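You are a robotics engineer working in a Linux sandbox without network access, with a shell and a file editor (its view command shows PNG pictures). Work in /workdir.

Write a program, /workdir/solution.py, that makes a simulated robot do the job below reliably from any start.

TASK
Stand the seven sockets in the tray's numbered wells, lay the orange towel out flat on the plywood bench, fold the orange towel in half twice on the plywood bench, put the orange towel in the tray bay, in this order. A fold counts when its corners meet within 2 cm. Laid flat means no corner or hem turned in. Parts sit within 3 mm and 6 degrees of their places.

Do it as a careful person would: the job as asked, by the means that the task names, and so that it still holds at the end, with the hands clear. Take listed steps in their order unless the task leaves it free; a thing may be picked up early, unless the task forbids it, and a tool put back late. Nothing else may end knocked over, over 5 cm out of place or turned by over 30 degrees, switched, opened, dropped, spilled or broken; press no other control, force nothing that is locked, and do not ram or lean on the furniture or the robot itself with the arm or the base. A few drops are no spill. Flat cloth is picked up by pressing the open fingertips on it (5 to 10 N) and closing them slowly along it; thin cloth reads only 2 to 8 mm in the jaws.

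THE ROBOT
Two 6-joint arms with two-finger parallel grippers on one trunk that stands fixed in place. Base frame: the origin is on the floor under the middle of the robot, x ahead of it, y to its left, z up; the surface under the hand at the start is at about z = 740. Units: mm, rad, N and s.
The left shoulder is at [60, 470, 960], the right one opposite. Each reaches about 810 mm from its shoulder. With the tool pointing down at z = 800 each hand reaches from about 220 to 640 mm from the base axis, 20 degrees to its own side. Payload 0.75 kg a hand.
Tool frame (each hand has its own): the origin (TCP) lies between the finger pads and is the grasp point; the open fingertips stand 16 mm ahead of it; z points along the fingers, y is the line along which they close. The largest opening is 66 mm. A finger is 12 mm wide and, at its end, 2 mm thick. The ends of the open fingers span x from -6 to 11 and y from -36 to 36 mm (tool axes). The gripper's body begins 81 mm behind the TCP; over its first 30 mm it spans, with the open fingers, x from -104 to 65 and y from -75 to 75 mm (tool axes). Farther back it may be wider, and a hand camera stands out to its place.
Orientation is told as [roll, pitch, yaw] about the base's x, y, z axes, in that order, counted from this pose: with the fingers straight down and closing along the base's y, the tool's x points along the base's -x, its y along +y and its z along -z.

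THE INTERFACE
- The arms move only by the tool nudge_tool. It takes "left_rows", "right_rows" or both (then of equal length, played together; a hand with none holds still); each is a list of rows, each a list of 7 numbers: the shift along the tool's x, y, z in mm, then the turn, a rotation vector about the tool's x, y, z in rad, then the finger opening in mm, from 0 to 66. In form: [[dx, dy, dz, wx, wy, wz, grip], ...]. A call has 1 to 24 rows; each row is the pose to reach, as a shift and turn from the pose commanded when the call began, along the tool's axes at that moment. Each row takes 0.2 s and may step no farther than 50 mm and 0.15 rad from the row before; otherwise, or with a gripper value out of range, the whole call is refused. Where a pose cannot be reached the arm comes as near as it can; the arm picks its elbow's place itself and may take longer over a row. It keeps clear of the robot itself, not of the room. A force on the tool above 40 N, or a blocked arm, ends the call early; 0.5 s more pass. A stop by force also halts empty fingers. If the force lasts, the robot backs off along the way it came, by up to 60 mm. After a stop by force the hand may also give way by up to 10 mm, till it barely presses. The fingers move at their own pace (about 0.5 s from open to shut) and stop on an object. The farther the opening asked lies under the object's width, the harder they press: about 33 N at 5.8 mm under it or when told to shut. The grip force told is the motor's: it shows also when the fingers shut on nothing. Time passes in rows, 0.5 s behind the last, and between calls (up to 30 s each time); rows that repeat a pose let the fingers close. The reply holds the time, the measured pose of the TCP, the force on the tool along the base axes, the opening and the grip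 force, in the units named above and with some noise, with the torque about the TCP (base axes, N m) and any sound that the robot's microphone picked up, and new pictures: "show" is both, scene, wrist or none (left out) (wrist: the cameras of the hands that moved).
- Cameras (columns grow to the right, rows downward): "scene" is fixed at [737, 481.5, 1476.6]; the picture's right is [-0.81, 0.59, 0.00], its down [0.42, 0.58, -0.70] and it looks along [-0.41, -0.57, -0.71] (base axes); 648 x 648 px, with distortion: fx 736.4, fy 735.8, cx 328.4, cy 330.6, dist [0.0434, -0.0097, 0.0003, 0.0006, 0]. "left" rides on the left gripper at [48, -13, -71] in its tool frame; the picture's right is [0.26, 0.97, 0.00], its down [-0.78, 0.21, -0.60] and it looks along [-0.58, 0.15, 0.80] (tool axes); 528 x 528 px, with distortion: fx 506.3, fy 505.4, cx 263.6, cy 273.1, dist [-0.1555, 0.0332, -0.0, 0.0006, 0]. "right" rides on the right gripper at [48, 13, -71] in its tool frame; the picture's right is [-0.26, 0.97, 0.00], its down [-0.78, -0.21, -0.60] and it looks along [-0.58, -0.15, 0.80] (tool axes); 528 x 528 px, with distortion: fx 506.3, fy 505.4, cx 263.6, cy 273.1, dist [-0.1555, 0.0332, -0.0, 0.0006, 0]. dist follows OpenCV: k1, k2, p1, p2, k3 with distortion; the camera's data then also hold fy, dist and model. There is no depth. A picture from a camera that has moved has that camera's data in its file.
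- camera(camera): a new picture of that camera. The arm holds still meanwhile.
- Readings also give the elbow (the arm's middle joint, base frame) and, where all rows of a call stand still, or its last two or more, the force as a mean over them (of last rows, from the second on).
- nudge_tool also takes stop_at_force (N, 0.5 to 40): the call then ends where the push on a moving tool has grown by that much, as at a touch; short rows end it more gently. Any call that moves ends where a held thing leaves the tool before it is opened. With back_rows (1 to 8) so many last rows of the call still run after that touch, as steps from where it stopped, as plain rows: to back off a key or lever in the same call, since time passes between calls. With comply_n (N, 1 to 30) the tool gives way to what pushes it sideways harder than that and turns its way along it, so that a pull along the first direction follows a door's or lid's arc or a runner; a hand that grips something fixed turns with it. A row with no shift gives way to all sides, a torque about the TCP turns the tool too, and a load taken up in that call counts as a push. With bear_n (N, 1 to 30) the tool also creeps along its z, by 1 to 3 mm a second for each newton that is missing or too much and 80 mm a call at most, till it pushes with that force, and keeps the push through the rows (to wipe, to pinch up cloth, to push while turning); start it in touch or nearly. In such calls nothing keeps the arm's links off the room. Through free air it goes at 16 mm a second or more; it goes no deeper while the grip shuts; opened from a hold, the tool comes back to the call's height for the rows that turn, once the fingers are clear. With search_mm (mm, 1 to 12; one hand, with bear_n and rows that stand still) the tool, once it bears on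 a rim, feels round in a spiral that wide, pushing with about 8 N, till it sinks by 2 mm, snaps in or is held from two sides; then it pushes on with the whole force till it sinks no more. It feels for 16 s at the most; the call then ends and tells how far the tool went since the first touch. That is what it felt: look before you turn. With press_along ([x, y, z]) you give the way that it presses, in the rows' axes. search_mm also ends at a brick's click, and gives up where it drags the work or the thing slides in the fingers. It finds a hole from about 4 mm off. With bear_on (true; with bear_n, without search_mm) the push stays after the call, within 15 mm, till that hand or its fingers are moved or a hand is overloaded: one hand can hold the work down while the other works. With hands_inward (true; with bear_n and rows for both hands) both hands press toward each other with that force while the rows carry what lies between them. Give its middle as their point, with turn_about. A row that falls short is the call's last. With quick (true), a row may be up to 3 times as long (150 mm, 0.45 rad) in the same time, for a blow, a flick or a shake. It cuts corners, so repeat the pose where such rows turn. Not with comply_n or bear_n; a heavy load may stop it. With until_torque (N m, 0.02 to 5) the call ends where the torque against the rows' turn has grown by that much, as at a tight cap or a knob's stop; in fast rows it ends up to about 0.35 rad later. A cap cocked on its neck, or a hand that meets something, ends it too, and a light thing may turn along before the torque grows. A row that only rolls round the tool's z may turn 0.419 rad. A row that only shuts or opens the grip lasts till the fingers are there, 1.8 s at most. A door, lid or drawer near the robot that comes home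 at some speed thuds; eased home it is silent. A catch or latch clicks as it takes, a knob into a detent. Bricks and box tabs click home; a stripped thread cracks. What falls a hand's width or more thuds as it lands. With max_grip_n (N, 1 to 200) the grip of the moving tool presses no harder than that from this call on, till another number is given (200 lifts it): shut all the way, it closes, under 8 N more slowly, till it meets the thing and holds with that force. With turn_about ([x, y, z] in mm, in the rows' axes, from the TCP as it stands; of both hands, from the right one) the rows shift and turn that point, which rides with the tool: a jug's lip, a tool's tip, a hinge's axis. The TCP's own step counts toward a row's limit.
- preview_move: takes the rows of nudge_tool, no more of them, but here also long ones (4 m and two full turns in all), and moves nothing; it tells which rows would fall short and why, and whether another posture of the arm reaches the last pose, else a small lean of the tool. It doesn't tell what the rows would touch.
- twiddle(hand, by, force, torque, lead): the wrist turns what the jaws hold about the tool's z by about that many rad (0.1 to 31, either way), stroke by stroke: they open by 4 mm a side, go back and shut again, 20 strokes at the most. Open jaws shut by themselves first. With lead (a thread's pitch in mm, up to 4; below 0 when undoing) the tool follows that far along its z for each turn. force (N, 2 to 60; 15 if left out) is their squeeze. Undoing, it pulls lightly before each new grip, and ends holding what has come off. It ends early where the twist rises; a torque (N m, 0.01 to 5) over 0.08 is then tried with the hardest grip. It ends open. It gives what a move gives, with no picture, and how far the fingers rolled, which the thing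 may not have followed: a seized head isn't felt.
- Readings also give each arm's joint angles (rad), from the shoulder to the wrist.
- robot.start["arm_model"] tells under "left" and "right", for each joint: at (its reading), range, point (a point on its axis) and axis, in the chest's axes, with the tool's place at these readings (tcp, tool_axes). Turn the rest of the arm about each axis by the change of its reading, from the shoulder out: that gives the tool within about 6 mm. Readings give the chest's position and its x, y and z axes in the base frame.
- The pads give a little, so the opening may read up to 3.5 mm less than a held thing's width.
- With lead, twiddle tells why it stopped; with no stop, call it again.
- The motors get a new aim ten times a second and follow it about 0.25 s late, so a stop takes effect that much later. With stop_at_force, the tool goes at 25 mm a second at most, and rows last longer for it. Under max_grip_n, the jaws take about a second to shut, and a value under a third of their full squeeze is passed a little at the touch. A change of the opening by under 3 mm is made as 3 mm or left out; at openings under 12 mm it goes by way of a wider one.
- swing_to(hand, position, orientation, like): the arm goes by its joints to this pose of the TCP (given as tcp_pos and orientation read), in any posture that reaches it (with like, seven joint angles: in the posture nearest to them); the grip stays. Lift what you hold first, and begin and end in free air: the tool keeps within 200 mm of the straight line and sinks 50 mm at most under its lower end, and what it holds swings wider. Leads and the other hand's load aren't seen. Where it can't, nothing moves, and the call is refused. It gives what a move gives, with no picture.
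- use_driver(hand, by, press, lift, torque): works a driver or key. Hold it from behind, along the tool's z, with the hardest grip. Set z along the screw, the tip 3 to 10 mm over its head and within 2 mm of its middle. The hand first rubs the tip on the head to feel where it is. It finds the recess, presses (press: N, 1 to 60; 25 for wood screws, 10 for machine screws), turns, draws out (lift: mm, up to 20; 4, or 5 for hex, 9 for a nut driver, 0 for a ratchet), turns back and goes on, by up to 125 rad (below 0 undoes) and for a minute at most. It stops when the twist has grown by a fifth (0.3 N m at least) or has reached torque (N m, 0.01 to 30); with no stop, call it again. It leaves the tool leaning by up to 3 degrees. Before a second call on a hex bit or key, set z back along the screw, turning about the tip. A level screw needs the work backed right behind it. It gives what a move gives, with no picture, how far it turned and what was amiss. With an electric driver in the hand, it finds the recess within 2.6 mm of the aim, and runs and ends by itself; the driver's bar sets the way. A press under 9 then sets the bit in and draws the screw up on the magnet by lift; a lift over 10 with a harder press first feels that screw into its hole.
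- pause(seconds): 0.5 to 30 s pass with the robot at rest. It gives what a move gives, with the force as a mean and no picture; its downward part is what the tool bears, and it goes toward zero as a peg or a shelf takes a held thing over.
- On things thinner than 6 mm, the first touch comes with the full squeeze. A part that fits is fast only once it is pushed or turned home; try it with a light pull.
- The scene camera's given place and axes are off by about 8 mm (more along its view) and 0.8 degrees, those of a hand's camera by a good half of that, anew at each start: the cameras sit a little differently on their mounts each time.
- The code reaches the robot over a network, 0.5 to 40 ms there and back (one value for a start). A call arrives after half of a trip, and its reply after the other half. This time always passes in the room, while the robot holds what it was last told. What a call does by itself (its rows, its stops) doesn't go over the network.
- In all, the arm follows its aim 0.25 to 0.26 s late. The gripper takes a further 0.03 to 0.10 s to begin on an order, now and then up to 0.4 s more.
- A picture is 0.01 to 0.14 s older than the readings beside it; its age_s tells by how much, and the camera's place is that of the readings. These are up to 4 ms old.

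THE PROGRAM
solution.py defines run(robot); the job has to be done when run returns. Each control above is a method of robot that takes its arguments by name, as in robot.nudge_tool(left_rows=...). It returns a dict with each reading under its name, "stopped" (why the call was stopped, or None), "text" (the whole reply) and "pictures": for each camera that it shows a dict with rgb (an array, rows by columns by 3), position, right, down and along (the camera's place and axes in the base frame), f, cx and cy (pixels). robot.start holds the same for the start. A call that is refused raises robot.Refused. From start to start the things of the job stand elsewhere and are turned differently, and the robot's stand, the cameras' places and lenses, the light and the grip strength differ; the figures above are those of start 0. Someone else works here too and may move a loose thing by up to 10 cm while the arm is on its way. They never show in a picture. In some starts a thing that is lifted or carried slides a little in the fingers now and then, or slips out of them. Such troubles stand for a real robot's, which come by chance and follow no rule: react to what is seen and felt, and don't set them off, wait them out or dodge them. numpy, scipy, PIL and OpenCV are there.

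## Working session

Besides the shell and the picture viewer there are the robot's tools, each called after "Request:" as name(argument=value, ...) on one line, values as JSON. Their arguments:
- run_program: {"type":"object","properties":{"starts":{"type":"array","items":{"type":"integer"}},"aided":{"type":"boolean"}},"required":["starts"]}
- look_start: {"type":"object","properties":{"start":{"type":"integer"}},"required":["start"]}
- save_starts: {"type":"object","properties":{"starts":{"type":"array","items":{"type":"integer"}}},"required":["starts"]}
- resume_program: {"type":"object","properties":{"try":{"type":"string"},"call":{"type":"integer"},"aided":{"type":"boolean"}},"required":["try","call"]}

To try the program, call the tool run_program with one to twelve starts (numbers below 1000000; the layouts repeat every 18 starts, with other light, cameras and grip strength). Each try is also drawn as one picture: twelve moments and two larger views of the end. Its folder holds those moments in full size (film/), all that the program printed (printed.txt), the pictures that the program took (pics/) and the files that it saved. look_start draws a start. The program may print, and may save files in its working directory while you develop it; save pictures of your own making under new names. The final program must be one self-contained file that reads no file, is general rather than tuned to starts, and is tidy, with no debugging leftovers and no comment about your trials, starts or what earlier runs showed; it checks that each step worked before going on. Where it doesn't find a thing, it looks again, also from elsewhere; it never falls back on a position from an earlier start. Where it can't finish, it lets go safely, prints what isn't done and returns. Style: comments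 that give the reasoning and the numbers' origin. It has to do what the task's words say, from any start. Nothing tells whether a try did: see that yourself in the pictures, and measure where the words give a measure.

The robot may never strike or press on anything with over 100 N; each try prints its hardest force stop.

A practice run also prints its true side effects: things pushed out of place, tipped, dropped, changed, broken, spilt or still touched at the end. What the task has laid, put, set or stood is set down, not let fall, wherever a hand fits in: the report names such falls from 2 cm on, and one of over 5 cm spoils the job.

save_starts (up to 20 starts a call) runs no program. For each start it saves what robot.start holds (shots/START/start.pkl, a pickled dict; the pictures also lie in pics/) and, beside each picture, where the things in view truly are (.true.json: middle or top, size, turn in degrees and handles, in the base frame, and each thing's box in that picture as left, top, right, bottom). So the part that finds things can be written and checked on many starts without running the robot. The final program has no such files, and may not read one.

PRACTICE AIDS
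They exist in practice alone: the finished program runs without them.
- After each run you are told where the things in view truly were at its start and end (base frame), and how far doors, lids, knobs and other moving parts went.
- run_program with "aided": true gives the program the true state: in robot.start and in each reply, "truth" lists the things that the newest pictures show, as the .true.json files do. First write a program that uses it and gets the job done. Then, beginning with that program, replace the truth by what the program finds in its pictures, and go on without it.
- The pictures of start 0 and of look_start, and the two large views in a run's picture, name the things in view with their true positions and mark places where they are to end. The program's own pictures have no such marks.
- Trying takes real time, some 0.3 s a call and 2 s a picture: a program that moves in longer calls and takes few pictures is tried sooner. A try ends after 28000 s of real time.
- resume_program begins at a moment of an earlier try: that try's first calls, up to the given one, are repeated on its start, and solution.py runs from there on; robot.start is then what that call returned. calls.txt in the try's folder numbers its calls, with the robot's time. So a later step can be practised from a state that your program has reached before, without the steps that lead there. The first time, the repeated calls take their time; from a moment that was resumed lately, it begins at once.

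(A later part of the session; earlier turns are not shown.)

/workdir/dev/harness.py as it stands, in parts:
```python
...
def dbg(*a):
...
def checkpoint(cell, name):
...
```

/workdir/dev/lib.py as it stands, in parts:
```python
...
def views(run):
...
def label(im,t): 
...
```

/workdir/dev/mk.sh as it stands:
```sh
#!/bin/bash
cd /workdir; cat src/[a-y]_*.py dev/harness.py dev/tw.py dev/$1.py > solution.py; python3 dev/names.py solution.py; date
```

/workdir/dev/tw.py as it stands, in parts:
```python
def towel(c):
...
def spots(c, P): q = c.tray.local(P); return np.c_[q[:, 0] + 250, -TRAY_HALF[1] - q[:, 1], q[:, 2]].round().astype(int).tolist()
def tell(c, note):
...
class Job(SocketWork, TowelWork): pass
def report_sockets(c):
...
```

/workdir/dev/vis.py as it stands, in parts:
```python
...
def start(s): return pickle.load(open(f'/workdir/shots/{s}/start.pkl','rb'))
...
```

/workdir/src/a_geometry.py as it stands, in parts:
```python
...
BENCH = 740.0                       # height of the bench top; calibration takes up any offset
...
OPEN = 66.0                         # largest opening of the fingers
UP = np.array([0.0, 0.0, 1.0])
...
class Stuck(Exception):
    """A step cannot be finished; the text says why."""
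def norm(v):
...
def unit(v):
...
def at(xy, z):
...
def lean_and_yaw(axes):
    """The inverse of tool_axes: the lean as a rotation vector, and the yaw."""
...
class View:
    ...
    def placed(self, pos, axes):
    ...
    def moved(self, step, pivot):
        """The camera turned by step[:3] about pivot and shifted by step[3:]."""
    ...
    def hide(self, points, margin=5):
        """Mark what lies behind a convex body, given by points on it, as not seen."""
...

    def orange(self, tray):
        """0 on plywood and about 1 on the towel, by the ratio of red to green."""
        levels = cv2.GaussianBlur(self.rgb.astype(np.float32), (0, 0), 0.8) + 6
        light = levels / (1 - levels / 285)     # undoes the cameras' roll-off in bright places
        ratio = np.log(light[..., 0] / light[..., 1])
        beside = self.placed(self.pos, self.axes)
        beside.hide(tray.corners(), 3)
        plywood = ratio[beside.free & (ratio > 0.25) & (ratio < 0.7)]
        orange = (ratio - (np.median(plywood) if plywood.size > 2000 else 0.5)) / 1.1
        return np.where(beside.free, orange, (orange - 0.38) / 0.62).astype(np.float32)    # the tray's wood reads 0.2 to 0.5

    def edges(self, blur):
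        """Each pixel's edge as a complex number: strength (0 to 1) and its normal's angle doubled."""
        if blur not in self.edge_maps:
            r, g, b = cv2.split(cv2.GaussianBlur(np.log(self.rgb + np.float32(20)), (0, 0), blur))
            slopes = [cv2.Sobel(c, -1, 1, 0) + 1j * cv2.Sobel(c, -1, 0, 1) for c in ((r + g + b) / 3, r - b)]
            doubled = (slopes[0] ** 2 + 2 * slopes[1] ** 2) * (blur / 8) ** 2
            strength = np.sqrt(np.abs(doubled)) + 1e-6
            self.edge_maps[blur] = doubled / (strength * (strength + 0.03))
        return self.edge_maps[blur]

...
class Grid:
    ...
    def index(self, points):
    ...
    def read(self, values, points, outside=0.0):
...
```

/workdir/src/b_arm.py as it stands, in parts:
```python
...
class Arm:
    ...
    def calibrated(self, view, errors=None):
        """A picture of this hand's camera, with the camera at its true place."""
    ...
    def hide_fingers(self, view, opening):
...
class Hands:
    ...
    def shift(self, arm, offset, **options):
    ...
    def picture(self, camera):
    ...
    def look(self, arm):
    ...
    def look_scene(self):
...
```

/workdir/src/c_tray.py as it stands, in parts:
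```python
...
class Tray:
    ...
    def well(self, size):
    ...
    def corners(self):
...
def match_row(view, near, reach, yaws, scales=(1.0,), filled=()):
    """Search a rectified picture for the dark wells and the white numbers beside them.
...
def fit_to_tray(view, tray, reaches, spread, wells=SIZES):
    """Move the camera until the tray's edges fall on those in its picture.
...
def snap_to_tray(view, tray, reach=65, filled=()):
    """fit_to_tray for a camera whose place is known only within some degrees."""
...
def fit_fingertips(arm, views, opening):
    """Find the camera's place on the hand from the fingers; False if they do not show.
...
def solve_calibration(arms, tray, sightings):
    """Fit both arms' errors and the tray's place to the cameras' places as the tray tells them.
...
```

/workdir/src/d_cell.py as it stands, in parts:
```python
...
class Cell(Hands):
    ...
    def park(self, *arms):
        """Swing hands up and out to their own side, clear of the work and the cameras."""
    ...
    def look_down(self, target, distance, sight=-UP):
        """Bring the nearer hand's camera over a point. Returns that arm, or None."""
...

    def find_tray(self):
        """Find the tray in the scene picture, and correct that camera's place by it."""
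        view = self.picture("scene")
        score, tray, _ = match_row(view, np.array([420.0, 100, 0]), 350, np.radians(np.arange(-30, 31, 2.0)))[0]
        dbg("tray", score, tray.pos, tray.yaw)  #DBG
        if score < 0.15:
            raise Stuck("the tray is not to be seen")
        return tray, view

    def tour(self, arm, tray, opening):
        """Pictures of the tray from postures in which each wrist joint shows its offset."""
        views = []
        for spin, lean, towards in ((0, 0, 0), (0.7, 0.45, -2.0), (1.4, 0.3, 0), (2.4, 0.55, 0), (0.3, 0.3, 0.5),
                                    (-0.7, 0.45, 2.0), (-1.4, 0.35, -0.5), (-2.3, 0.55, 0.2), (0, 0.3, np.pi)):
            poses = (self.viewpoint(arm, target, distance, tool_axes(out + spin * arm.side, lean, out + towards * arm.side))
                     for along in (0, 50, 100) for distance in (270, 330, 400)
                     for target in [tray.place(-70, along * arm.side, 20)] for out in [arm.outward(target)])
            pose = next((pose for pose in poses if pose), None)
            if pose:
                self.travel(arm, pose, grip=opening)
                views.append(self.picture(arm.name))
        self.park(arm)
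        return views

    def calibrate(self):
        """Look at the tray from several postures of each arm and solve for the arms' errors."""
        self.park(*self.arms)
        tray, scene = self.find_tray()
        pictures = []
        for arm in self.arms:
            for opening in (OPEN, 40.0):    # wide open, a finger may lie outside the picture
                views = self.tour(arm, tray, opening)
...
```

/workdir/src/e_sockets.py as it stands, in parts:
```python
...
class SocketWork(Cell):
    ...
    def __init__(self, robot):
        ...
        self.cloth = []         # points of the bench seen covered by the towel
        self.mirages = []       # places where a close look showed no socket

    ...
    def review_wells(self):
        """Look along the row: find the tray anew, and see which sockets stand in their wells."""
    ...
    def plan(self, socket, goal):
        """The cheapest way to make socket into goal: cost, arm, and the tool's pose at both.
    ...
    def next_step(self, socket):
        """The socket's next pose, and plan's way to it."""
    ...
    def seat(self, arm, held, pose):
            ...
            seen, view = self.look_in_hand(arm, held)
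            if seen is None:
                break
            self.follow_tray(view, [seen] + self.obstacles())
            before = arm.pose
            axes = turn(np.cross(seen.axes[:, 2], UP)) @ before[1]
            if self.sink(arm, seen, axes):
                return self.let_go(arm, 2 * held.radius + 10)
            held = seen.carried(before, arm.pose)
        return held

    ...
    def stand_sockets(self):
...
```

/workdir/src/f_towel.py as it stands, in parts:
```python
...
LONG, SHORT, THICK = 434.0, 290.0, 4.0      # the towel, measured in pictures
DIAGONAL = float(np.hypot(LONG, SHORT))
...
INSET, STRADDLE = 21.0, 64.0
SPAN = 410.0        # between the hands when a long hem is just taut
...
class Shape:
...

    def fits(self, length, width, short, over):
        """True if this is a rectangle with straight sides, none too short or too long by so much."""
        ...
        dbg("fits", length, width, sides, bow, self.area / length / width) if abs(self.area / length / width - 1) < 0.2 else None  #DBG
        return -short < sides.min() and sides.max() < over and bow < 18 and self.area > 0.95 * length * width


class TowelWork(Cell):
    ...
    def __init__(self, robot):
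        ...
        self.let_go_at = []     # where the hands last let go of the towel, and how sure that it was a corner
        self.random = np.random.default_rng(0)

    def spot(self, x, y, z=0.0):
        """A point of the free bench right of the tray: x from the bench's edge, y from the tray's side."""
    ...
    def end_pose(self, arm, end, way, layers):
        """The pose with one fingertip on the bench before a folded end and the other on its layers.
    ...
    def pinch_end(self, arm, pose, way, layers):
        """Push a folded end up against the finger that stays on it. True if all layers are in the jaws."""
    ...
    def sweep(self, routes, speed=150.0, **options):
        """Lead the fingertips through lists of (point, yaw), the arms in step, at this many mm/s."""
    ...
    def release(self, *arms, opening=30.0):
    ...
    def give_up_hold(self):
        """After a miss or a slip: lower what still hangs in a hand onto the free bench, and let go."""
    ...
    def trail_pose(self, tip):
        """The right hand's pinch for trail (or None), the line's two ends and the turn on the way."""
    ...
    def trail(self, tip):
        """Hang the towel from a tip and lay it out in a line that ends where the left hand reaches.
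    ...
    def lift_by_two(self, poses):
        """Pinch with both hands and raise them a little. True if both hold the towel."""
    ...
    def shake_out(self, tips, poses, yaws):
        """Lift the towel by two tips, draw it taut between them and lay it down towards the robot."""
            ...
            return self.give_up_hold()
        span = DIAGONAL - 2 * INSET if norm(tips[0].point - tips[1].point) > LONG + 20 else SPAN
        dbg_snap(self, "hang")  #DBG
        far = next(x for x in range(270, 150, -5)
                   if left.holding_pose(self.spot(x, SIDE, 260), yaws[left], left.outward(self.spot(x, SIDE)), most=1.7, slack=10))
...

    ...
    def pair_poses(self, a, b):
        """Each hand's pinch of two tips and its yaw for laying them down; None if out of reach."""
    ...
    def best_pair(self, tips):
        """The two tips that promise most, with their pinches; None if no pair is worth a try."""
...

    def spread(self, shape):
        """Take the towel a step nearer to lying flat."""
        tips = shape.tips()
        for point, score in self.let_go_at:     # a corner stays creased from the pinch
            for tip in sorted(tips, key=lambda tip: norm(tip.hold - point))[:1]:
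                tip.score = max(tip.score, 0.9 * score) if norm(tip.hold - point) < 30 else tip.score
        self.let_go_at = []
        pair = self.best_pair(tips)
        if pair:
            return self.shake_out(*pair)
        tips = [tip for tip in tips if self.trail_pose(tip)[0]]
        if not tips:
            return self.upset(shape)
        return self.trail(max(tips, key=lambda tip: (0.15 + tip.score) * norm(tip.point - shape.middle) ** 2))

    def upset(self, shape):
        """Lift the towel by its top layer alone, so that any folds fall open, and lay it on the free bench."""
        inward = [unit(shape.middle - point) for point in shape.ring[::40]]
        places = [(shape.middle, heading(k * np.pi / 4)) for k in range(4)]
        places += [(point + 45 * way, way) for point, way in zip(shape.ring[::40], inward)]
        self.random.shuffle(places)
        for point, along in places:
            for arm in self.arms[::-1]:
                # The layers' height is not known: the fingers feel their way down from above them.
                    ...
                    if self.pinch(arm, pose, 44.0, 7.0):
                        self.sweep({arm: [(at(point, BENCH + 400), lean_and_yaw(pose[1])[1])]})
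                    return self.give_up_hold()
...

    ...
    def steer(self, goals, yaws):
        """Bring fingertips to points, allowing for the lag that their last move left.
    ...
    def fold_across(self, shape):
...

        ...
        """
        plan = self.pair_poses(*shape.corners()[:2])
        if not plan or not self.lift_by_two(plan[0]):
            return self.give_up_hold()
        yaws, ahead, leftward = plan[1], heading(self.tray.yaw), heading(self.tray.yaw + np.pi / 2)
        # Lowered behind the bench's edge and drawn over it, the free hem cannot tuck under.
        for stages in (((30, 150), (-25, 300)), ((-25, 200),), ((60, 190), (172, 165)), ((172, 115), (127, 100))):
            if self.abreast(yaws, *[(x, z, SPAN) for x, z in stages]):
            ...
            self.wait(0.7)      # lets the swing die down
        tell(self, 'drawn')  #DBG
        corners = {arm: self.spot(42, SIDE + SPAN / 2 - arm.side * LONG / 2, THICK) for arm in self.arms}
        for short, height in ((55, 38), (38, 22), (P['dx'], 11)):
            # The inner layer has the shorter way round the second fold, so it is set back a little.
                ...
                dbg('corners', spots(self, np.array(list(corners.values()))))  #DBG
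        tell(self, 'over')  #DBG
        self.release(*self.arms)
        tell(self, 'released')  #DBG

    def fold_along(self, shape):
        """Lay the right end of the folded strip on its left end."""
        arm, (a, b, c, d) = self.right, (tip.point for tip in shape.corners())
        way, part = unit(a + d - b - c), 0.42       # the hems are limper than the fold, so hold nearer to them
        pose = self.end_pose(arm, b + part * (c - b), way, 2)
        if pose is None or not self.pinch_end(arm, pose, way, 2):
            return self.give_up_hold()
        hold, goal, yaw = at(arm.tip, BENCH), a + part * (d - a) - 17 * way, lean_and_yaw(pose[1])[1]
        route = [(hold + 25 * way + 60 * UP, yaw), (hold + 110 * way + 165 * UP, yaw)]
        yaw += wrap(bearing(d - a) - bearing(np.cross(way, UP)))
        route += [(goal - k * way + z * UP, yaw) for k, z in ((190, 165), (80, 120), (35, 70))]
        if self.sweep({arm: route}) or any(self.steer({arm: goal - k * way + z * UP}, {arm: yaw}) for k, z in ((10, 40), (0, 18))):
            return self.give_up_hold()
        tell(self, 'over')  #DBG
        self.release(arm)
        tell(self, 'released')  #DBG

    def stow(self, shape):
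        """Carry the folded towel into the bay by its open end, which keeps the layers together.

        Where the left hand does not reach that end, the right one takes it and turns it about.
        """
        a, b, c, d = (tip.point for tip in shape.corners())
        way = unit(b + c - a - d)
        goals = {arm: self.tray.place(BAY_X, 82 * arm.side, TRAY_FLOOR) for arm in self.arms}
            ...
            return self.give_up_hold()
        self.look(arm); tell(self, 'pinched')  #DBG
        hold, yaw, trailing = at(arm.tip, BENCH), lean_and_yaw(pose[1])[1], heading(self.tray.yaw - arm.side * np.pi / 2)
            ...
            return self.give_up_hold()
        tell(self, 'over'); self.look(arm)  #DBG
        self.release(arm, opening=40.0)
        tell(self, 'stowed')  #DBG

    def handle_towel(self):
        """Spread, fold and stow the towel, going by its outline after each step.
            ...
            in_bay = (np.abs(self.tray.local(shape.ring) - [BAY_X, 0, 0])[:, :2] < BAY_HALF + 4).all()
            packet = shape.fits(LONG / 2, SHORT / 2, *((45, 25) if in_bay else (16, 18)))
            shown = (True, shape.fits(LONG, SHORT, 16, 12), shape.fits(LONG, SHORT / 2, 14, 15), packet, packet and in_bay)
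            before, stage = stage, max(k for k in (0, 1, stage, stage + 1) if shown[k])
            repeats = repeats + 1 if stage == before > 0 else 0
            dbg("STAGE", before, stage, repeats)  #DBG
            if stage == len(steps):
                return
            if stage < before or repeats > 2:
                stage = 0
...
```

View /tmp/o.png

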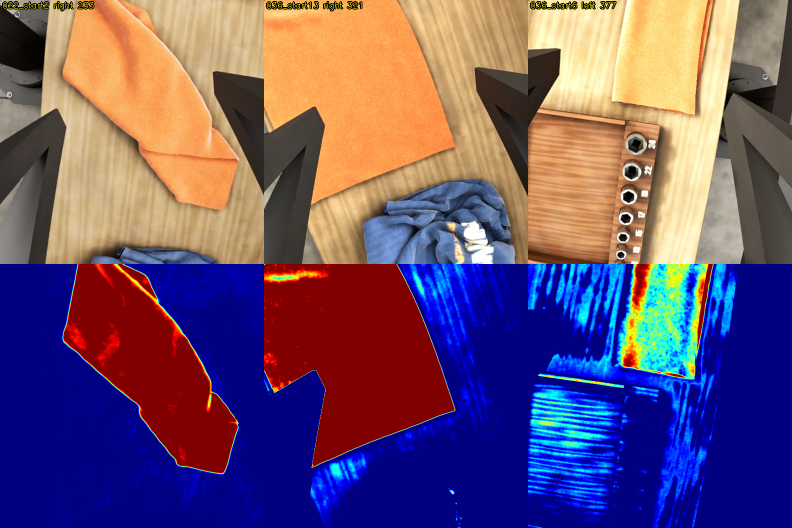

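```bash
cd /workdir/dev; cat > m4.py <<'E'
from lib import *
def orange2(self, tray):
    r, g, b = cv2.split(cv2.GaussianBlur(self.rgb.astype(np.float32), (0, 0), 0.8) + 6)
    red, yellow = np.log(r / g * (330 - g) / (330 - r)), np.log(g / b)
    beside = self.placed(self.pos, self.axes)
    beside.hide(tray.corners(), 3)
    plywood = beside.free & (red > 0.2) & (red < 0.6) & (yellow > 0.15) & (yellow < 0.45)
    base = (np.median(red[plywood]), np.median(yellow[plywood])) if plywood.sum() > 2000 else (0.42, 0.3)
    orange = np.maximum((red - base[0]) / 0.9, np.clip((r - 235) / 20, 0, 1) * (yellow - base[1] - 0.08) / 0.2)
    return np.where(beside.free, orange, (orange - 0.38) / 0.62).astype(np.float32), base
ims=[]
for r,k in (('036_start6',393),('036_start6',377),('035_start1',352),('036_start13',321),('036_start6',276),('036_start7',338),('036_start11',303),('036_start3',318)):
    vs=views(r); v=min((v for v in vs if v.cam!='scene'),key=lambda v:abs(v.call-k))
    o=v.orange(v.tray); h,base=orange2(v,v.tray); print(r,base)
    ims.append([label(v.rgb,f'{r} {v.call}'),*[cv2.applyColorMap(np.uint8(np.clip(x,0,1)*255),cv2.COLORMAP_JET)[...,::-1] for x in (o,h)]])
cv2.imwrite('/tmp/o.png',cv2.resize(np.hstack([np.vstack(i) for i in ims]),None,fx=.45,fy=.45,interpolation=cv2.INTER_AREA)[...,::-1])
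E
python3 m4.py
```

```text
036_start6 (np.float32(0.35188192), np.float32(0.32477105))
036_start6 (np.float32(0.3887805), np.float32(0.29396835))
035_start1 (np.float32(0.41735917), np.float32(0.26327732))
036_start13 (np.float32(0.49038264), np.float32(0.37310547))
036_start6 (np.float32(0.4462272), np.float32(0.35556555))
036_start7 (np.float32(0.42677218), np.float32(0.41033798))
036_start11 (np.float32(0.42988825), np.float32(0.37864304))
036_start3 (np.float32(0.4965055), np.float32(0.33371186))
```

View /tmp/o.png

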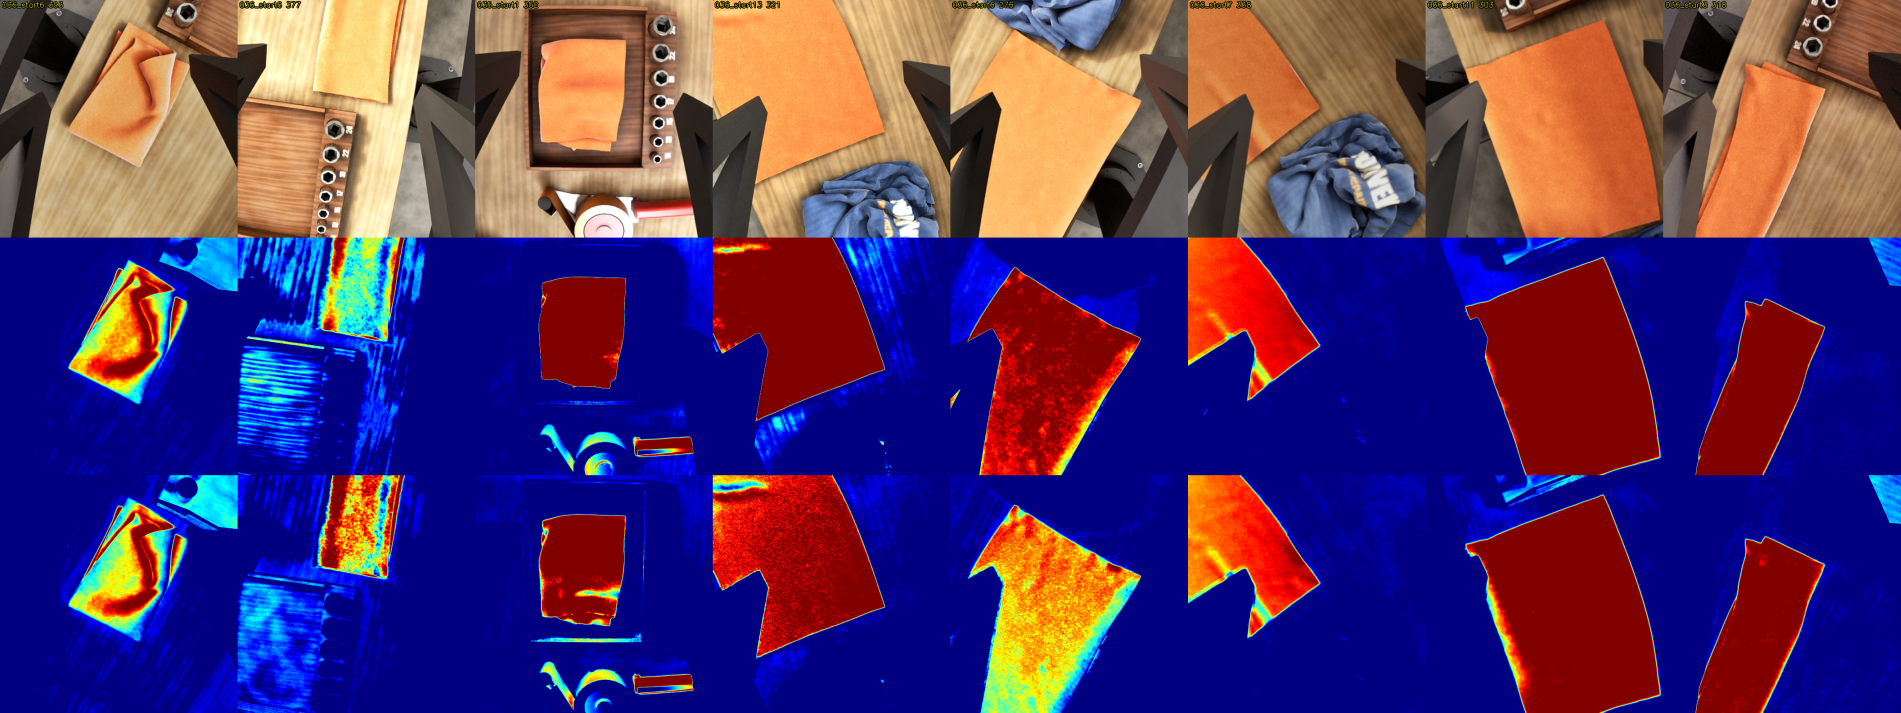

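```bash
cd /workdir; cp -r src src_bak_1640; python3 - <<'E'
import re
p='src/a_geometry.py'; s=open(p).read()
a=s.index('    def orange(self, tray):'); b=s.index('    def edges(self, blur):')
s=s[:a]+'''    def orange(self, tray):
        """0 on plywood and about 1 on the towel, by the ratio of red to green.

        Where red is overexposed that ratio fails, but the towel still has less blue than wood.
        """
        r, g, b = cv2.split(cv2.GaussianBlur(self.rgb.astype(np.float32), (0, 0), 0.8) + 6)
        red, yellow = np.log(r / g * (285 - g) / (285 - r)), np.log(g / b)     # 285 undoes the roll-off in bright places
        beside = self.placed(self.pos, self.axes)
        beside.hide(np.linspace(tray.corners(), np.roll(tray.corners(), 3, 0), 12), 3)
        plywood = beside.free & (red > 0.25) & (red < 0.7)
        wood_red, wood_yellow = (np.median(red[plywood]), np.median(yellow[plywood])) if plywood.sum() > 2000 else (0.5, 0.33)
        orange = np.minimum((red - wood_red) / 1.1, (r - g - 28) / 50 + np.maximum(235 - r, 0) / 40)
        orange = np.maximum(orange, np.clip((r - 240) / 20, 0, 1) * (yellow - wood_yellow - 0.08) / 0.2)
        return np.where(beside.free, orange, (orange - 0.38) / 0.62).astype(np.float32)    # the tray's wood reads 0.2 to 0.5

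'''+s[b:]
s=s.replace("beside.hide(np.linspace(tray.corners(), np.roll(tray.corners(), 3, 0), 12), 3)","beside.hide(np.linspace(tray.corners()[:, None], tray.corners(), 12), 3)")
open(p,'w').write(s)
E
cd dev; sed -i 's/h,base=orange2(v,v.tray); print(r,base)//; s/for x in (o,h)/for x in (o,)/' m4.py; python3 m4.py
```

```text
(no output)
```

View /tmp/o.png

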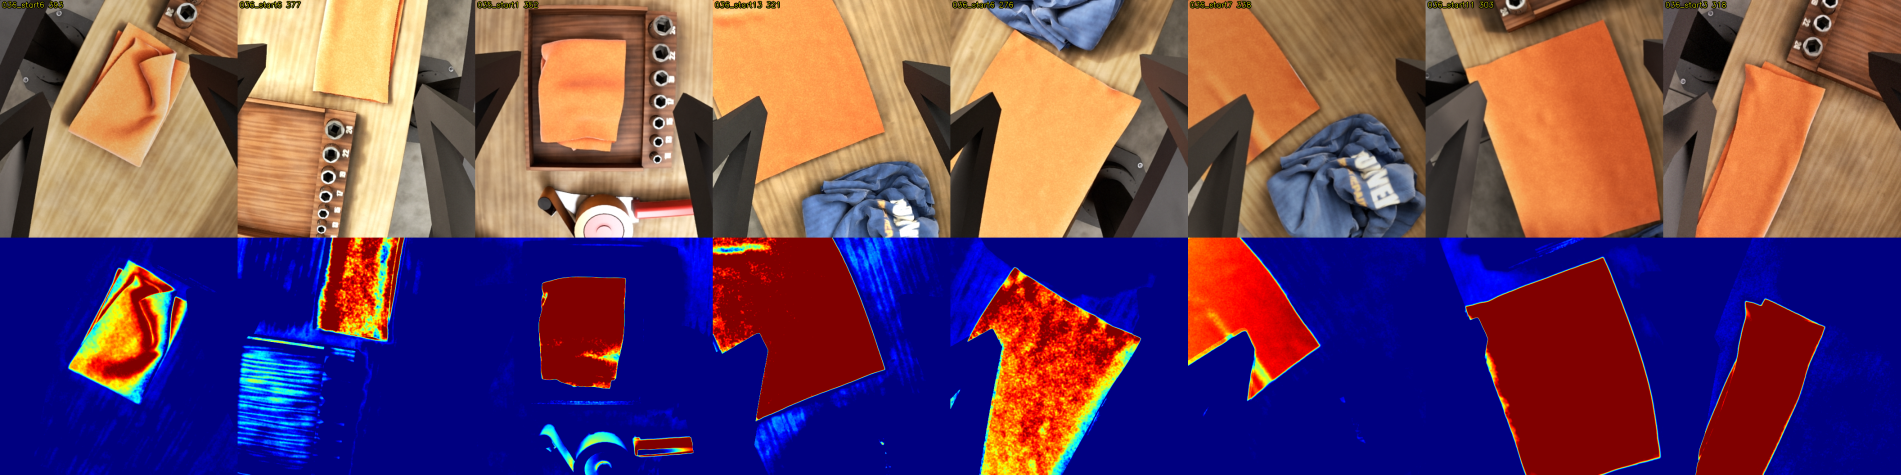

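```bash
cd /workdir; grep -h "calibrated" runs/0{11,22,36}_*/log.txt | cut -c1-260 | sed "s/'//g"; grep -h "fingers" runs/036_*/log.txt | cut -c1-100 | head -20; cat dev/lg.sh; cat dev/queue.json
```

```text
[36 65s] calibrated [503.7  66.9 740. ] -0.01 [0.8 1.5 1.6 0.9 1.2 1.9 0.9 1.4 1.  1.7 1.3 1.4 1.4 2.  1.7] [l, l, l, l, l, l, l, l, l, r, r, r, r, r, r]
[36 64s] calibrated [505.  166.1 740. ] -0.01 [0.4 0.6 0.3 0.8 0.5 0.7 1.3 1.1 0.8 1.1 0.7 1.  1.4 0.7 1.4] [l, l, l, l, l, l, l, l, l, r, r, r, r, r, r]
[38 65s] calibrated [503.4  20.7 740. ] -0.00 [0.7 0.4 1.3 0.9 0.8 0.8 0.6 0.6 0.4 0.6 1.  1.4 0.9 0.8 1.2 0.3] [l, l, l, l, l, l, l, l, l, r, r, r, r, r, r, r]
[36 64s] calibrated [504.6 121.2 740. ] -0.00 [1.3 1.  1.1 0.6 1.3 1.  2.  1.1 1.4 0.9 1.  0.4 1.9 1.7 1.9] [l, l, l, l, l, l, l, l, l, r, r, r, r, r, r]
[30 52s] calibrated [506.1 220.4 740. ] -0.01 [0.8 0.9 1.3 0.9 1.4 1.4 0.7 1.  0.9 0.2 0.9 0.5] [l, l, l, l, l, l, l, l, l, r, r, r]
[36 63s] calibrated [552.2 123.2 740. ] 0.00 [0.8 1.  0.9 0.6 0.6 1.5 1.1 0.8 0.5 2.  2.3 1.  3.  2.3 1.2] [l, l, l, l, l, l, l, l, l, r, r, r, r, r, r]
[32 58s] calibrated [549.7 173.  740. ] -0.00 [0.7 0.4 1.3 1.2 1.8 1.2 1.1 0.5 0.8 0.4 0.9 0.6 0.7] [l, l, l, l, l, l, l, l, l, r, r, r, r]
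[36 63s] calibrated [552.4 123.3 740. ] 0.00 [0.9 1.2 0.9 0.7 0.6 1.5 1.  0.8 0.7 2.  2.  1.  3.  2.  1. ] [l, l, l, l, l, l, l, l, l, r, r, r, r, r, r]
[36 64s] calibrated [505.2  76.6 740. ] 0.01 [0.7 1.  1.1 1.  0.6 1.4 0.9 0.8 0.5 0.7 1.  1.3 0.7 0.6 1.5] [l, l, l, l, l, l, l, l, l, r, r, r, r, r, r]
[32 58s] calibrated [550.9 171.3 740. ] 0.00 [0.8 0.7 0.5 1.7 0.8 0.6 1.3 0.8 0.7 0.5 4.4 1.5 0.8] [l, l, l, l, l, l, l, l, l, r, r, r, r]
[36 64s] calibrated [504.6 122.5 740. ] 0.00 [0.4 0.6 0.8 0.8 0.8 1.2 1.3 0.9 1.3 1.3 1.3 1.1 1.6 1.8 1.5] [l, l, l, l, l, l, l, l, l, r, r, r, r, r, r]
[32 58s] calibrated [503.1 219.2 740. ] -0.00 [1.6 1.5 1.2 0.7 2.  0.9 2.1 0.8 1.3 0.7 2.3 1.4 0.4] [l, l, l, l, l, l, l, l, l, r, r, r, r]
[36 63s] calibrated [505.3 166.4 740. ] -0.01 [0.7 0.6 0.4 1.2 0.4 0.9 1.2 1.4 0.7 1.1 0.8 0.6 1.4 0.8 1.1] [l, l, l, l, l, l, l, l, l, r, r, r, r, r, r]
[29 51s] calibrated [503.8 223.7 740. ] -0.01 [0.6 1.2 1.1 0.6 1.3 1.9 1.  0.2 0.9 0.3 0.3] [l, l, l, l, l, l, l, l, l, r, r]
[38 66s] calibrated [504.4  21.8 740. ] 0.00 [1.  0.7 0.8 1.2 1.9 0.9 0.7 1.  0.3 1.  0.9 1.2 2.  1.3 1.1 0.6] [l, l, l, l, l, l, l, l, l, r, r, r, r, r, r, r]
[22 35s] fingers left [-0.8 -2.6 -5.5] 62 0.42
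[36 63s] fingers right [-13.2  -8.9   4.1] 57 0.56
[22 35s] fingers left [-4.   4.  -4.9] 63 1.71
[36 64s] fingers right [-2.7 -0.6 -3.9] 63 0.52
[22 35s] fingers left [-7.4  8.7  5.5] 56 0.26
[32 58s] fingers right [-11.6  -2.6   1.7] 66 0.41
[22 35s] fingers left [-3.  -1.1  5.2] 63 0.66
[36 64s] fingers right [-7.7 -3.4  4.6] 67 0.78
[22 35s] fingers left [-1.  -2.4 -0.3] 61 0.38
[32 58s] fingers right [-0.2 -1.2  2.9] 63 0.40
[22 34s] fingers left [ 0.9 -0.1 -8.5] 63 0.28
[36 63s] fingers right [-8.1 -3.7  5.9] 65 0.87
[22 34s] fingers left [-9.2  6.4  0.1] 57 1.06
[29 51s] fingers right [-4.5  1.6 -2.5] 62 0.60
[22 35s] fingers left [-6.2  4.6  1.5] 67 0.87
[38 66s] fingers right [-1.8 -6.8 -1.1] 67 0.45
#!/bin/bash
# short log: lg.sh RUN [from-call]
f=$(ls -d /workdir/runs/$1*|head -1)/log.txt
awk -v n=${2:-0} '{c=substr($1,2)+0; if (c>=n || $1 !~ /^\[/) print}' $f | grep -v "   tip\|   sink" | grep -v "   mv" | sed 's/\.0\([],]\)/\1/g; s/array//g; s/  */ /g' | cut -c1-${3:-190}
awk -v n=${2:-0} '{c=substr($1,2)+0; if (c>=n) print}' $f | grep "reach\|stopped" | sed 's/goal-p.*gap/gap/; s/; the commanded.*//' | cut -c1-150
[{"dx": 12, "part": 0.45, "H": [70, 110, 165, 50]}]
```

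```bash
cd /workdir; python3 - <<'E'
p='src/d_cell.py'; s=open(p).read()
a=s.index('    def find_tray(self):'); b=s.index('    def tour(self')
s=s[:a]+'''    def find_tray(self):
        """The tray (None if it does not show) and the scene picture that it was sought in."""
        view = self.picture("scene")
        score, tray, _ = match_row(view, np.array([420.0, 100, 0]), 350, np.radians(np.arange(-30, 31, 2.0)))[0]
        dbg("tray", score, tray.pos, tray.yaw)  #DBG
        return tray if score > 0.15 else None, view

'''+s[b:]
a=s.index('    def calibrate(self):')
s=s[:a]+'''    def measure_arms(self):
        """Look at the tray from several postures of each arm and solve for the arms' errors.

        True if the pictures agree; they do not, for one, if the tray was moved in between.
        """
        tray, scene = self.find_tray()
        pictures = []
        for arm in self.arms if tray else ():
            arm.errors = 0 * arm.errors
            for opening in (OPEN, 40.0):    # wide open, a finger may lie outside the picture
                views = self.tour(arm, tray, opening)
                if len(views) > 1 and fit_fingertips(arm, views, opening):
                    pictures += [(arm, arm.hide_fingers(view, opening)) for view in views]
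                    break
        fits = [snap_to_tray(arm.calibrated(view), tray) for arm, view in pictures]
        for _ in range(3):
            sightings = [(arm, view, *fit[:2]) for (arm, view), fit in zip(pictures, fits) if fit[2] > 80]
            if {sighting[0] for sighting in sightings} != set(self.arms):
                return False
            tray, misses = solve_calibration(self.arms, tray, sightings)
            fits = [fit_to_tray(arm.calibrated(view), tray, (6, 4, 3, 2), [0.01] * 3 + [3.0] * 3) for arm, view in pictures]
        self.tray = tray
        dbg("calibrated", self.tray.pos, self.tray.yaw, misses, [s[0].name[0] for s in sightings], len(pictures))  #DBG
        for arm in self.arms: dbg(arm.name, np.degrees(arm.errors[:6]), arm.errors[6:12], np.degrees(arm.errors[12:]))  #DBG
        _, seen, _ = match_row(scene, self.tray.well(17), 60, self.tray.yaw + np.radians(np.arange(-3, 3.1, 0.5)))[0]  #DBG
        scene = scene.moved(np.r_[0, 0, self.tray.yaw - seen.yaw, self.tray.well(17) - seen.well(17)], seen.well(17))  #DBG
        scene, _, agree = fit_to_tray(scene, self.tray, (5, 3, 2), [0.01] * 3 + [8.0] * 3)  #DBG
        self.scene_place = (scene.pos, scene.axes)  #DBG
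        return (misses < 6).sum() > 0.8 * len(pictures)

    def calibrate(self):
        for attempt in range(3):
            self.park(*self.arms)
            for arm in self.arms if attempt else ():    # in case it was the arms that hid the tray
                self.shift(arm, [-40 * attempt, 50 * attempt * arm.side, 0])
            if self.measure_arms():
                return
        raise Stuck("the cameras do not show the tray well enough to go by")
'''
open(p,'w').write(s)

p='src/f_towel.py'; s=open(p).read()
s=s.replace("(P['dx'], 11)","(12, 11)")
s=s.replace('''        self.random = np.random.default_rng(0)

    def spot''','''        self.shakes = 0         # how often in a row it was shaken out by a hem
        self.random = np.random.default_rng(0)

    def spot''')
s=s.replace('''        span = DIAGONAL - 2 * INSET if norm(tips[0].point - tips[1].point) > LONG + 20 else SPAN
''','''        span = DIAGONAL - 2 * INSET if norm(tips[0].point - tips[1].point) > LONG + 20 else SPAN
        self.shakes = self.shakes + 1 if span == SPAN else 0
''')
a=s.index('    def spread(self, shape):'); b=s.index('    def upset(self')
s=s[:a]+'''    def spread(self, shape):
        """Take the towel a step nearer to lying flat.

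        Shaking it out once more mends a small flaw; a large one comes back until the towel is hung anew.
        """
        tips = shape.tips()
        if self.shakes < 1 + (shape.area > 0.93 * LONG * SHORT):
            for point, score in self.let_go_at:     # a corner stays creased from the pinch
                for tip in sorted(tips, key=lambda tip: norm(tip.hold - point))[:1]:
                    tip.score = max(tip.score, 0.9 * score) if norm(tip.hold - point) < 30 else tip.score
            pair = self.best_pair(tips)
            if pair:
                return self.shake_out(*pair)
        self.shakes, tips = 0, [tip for tip in tips if self.trail_pose(tip)[0]]
        if not tips:
            return self.upset(shape)
        # Chance has a say, so that a pinch that fails is not tried for ever.
        return self.trail(max(tips, key=lambda tip: (0.15 + tip.score) * norm(tip.point - shape.middle) ** 2 * self.random.uniform(0.6, 1)))

'''+s[b:]
s=s.replace('''        self.random.shuffle(places)
''','''        self.random.shuffle(places)
        self.shakes, self.let_go_at = 0, []
''')
s=s.replace("self.sweep({arm: [(at(point, BENCH + 400), lean_and_yaw(pose[1])[1])]})","self.sweep({arm: [(at(point, BENCH + 470), lean_and_yaw(pose[1])[1])]})")
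s=s.replace('''        if not plan or not self.lift_by_two(plan[0]):
            return self.give_up_hold()
        yaws, ahead''','''        if not plan:
            return self.spread(shape)
        if not self.lift_by_two(plan[0]):
            return self.give_up_hold()
        yaws, ahead''')
a=s.index('    def fold_along(self, shape):'); b=s.index('    def stow(self')
s=s[:a]+'''    def fold_along(self, shape):
        """Lay the right end of the folded strip on its left end.

        It is carried low: hanging high from one point, its sides would curl into a tube.
        """
        arm, (a, b, c, d) = self.right, (tip.point for tip in shape.corners())
        way = unit(a - b)
        across = np.cross(way, UP)
        pose = self.end_pose(arm, b + P['hold'] * unit(c - b), way, 2)
        if pose is None or not self.pinch_end(arm, pose, way, 2):
            return self.give_up_hold()
        tell(self, 'f2 pinched')  #DBG
        # The pinch gathers 6 mm of the end, and leaves its corners some 24 mm ahead of the fingers.
        hold, yaw = at(arm.tip, BENCH), lean_and_yaw(pose[1])[1]
        goal = a + ((hold - b) @ across - 6) * across - 24 * way
        dbg('f2 goal', spots(self, np.array([a, b, c, d, hold, goal])))  #DBG
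        route = [(hold + 25 * way + 55 * UP, yaw), (hold + 55 * way + 70 * UP, yaw), (goal - 35 * way + 70 * UP, yaw)]
        if self.sweep({arm: route}) or any(self.steer({arm: goal - k * way + z * UP}, {arm: yaw}) for k, z in ((10, 40), (0, 18))):
            return self.give_up_hold()
        tell(self, 'f2 over')  #DBG
        self.release(arm)
        tell(self, 'f2 released')  #DBG

'''+s[b:]
s=s.replace("tell(self, 'drawn')","tell(self, 'f1 drawn')").replace('''        tell(self, 'over')  #DBG
        self.release(*self.arms)
        tell(self, 'released')  #DBG''','''        tell(self, 'f1 over')  #DBG
        self.release(*self.arms)
        tell(self, 'f1 released')  #DBG''')
s=s.replace("self.look(arm); tell(self, 'pinched')  #DBG","tell(self, 'st pinched')  #DBG").replace("tell(self, 'over'); self.look(arm)  #DBG","tell(self, 'st over')  #DBG").replace("tell(self, 'stowed')","tell(self, 'st released')")
s=s.replace("def fits(self, length, width, short, over):","def fits(self, length, width, short, over, bent=22):").replace("and bow < 18 and","and bow < bent and")
s=s.replace('''            packet = shape.fits(LONG / 2, SHORT / 2, *((45, 25) if in_bay else (16, 18)))
            shown = (True, shape.fits(LONG, SHORT, 16, 12), shape.fits(LONG, SHORT / 2, 14, 15), packet, packet and in_bay)''','''            packet = shape.fits(LONG / 2, SHORT / 2, *((45, 30) if in_bay else (25, 30)), 32)
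            shown = (True, shape.fits(LONG, SHORT, 16, 12), shape.fits(LONG, SHORT / 2, 22, 22, 28), packet, packet and in_bay)''')
s=s.replace('''            dbg("STAGE", before, stage, repeats)  #DBG
''','''            dbg("STAGE", before, stage, repeats)  #DBG
            closeups(self, shape, before, stage)  #DBG
''')
s=s.replace('''            if stage == len(steps):
                return
            if stage < before or repeats > 2:''','''            if stage == len(steps):
                return shape
            if (stage < before and before > 1) or repeats > 2:''')
open(p,'w').write(s)
E
sed -n '/def handle_towel/,$p' src/f_towel.py
```

```text
    def handle_towel(self):
        """Spread, fold and stow the towel, going by its outline after each step.

        A step that missed is tried again; one that spoilt the folds sends the work back to spreading.
        """
        steps = (self.spread, self.fold_across, self.fold_along, self.stow)
        stage, repeats = 0, 0
        for _ in range(ROUNDS):
            shape = self.scan((self.spot(170, 230), self.spot(120, 240), self.spot(120, 140), self.tray.pos)[stage])
            in_bay = (np.abs(self.tray.local(shape.ring) - [BAY_X, 0, 0])[:, :2] < BAY_HALF + 4).all()
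            packet = shape.fits(LONG / 2, SHORT / 2, *((45, 30) if in_bay else (25, 30)), 32)
            shown = (True, shape.fits(LONG, SHORT, 16, 12), shape.fits(LONG, SHORT / 2, 22, 22, 28), packet, packet and in_bay)
            before, stage = stage, max(k for k in (0, 1, stage, stage + 1) if shown[k])
            repeats = repeats + 1 if stage == before > 0 else 0
            dbg("STAGE", before, stage, repeats)  #DBG
            closeups(self, shape, before, stage)  #DBG
            if stage == len(steps):
                return shape
            if (stage < before and before > 1) or repeats > 2:
                stage = 0
                self.upset(shape)
            else:
                steps[stage](shape)
        raise Stuck("the towel is not " + ("laid flat", "folded", "folded twice", "in the bay")[stage])
```

```bash
cd /workdir; python3 - <<'E'
p='src/f_towel.py'; s=open(p).read()
s=s.replace('''        plan = self.pair_poses(*shape.corners()[:2])
        if not plan:
            return self.spread(shape)
        if not self.lift_by_two(plan[0]):
            return self.give_up_hold()
        yaws, ahead, leftward = plan[1], heading''','''        poses, yaws = self.pair_poses(*shape.corners()[:2])
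        if not self.lift_by_two(poses):
            return self.give_up_hold()
        ahead, leftward = heading''')
s=s.replace('''            shown = (True, shape.fits(LONG, SHORT, 16, 12), shape''','''            flat = shape.fits(LONG, SHORT, 16, 12) and self.pair_poses(*shape.corners()[:2])
            shown = (True, flat, shape''')
s=s.replace("if (stage < before and before > 1) or repeats > 2:","if (stage < before and shape.area < 0.6 * LONG * SHORT) or repeats > 2:")
open(p,'w').write(s)
p='src/e_sockets.py'; s=open(p).read()
s=s.replace('''            if seen is None:
                self.mirages.append(socket.middle)
                return False
            socket, (goal, (cost, arm, start, end)) = seen, self.next_step(seen)
            dbg("TRANSFER", socket.size, socket.foot, socket.axes[:, 2], "to", goal.foot, goal.axes[:, 2], cost, arm and arm.name)  #DBG
            if arm is None:
                return False
''','''            goal, (_, arm, start, end) = self.next_step(seen) if seen else (None, [None] * 4)
            if arm is None:
                self.mirages.append(socket.middle)
                return False
            socket = seen
            dbg("TRANSFER", socket.size, socket.foot, socket.axes[:, 2], "to", goal.foot, goal.axes[:, 2], arm.name)  #DBG
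''')
s=s.replace("# places where a close look showed no socket","# places that turned out to hold no socket that can be taken")
open(p,'w').write(s)
E
cat > dev/t13.py <<'E'
P = {}; CAP = 1500
def closeups(c, shape, before, stage):
    if before == 0:
        if stage == 1: tell(c, 'flat')
    elif shape.area < 0.6 * LONG * SHORT and before in (1, 2, 3):
        T, _ = towel(c); tips = shape.corners(); tell(c, f'RESULT{before}')
        near = [min(tips, key=lambda t: norm(t.point - p)) for p in T]
        for tip in {id(t): t for t in near}.values() if len({id(t) for t in near}) <= 2 else ():
            for sight in ([-UP] if before == 1 else [-UP, unit(tip.inward - 1.2 * UP)]):
                arm = c.look_down(tip.point + 25 * tip.inward + 15 * UP, 240, sight)
                if arm: c.look(arm)
        if stage == before + 1: checkpoint(c, f's{stage}_{DEV["calls"]}')
    if DEV['t'] > CAP and stage in (0, 1): raise Stuck('time')
def experiment(robot):
    c = Job(robot); c.calibrate(); k = int(abs(robot.start['left_tcp_pos'][0]) * 10)
    try: c.stand_sockets()
    except Stuck as e: dbg('STUCK', e)
    c.park(*c.arms); checkpoint(c, 'sockets'); c.look_scene(); report_sockets(c)
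    try:
        while True:
            k += 1; P['hold'] = (48, 66)[k % 2]; dbg('PARAMS', P)
            shape = c.handle_towel(); dbg('DONE')
            if DEV['t'] > CAP - 250: break
            c.upset(shape)
    except Stuck as e: dbg('STUCK', e)
    c.give_up_hold(); c.review_wells(); c.park(*c.arms); tell(c, 'END'); report_sockets(c)
E
dev/mk.sh t13 && python3 -c "import solution"; sed -n '/def restore/,/return cell/p' dev/harness.py | head -5
```

```text
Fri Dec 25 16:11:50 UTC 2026
def restore(robot, cls, base=None, call=0):
    import glob
    best, dist = None, 10
    for f in sorted(glob.glob('/workdir/runs/*/ck_*.pkl'), key=os.path.getmtime):
        n, st, tr = pickle.load(open(f, 'rb'))
```

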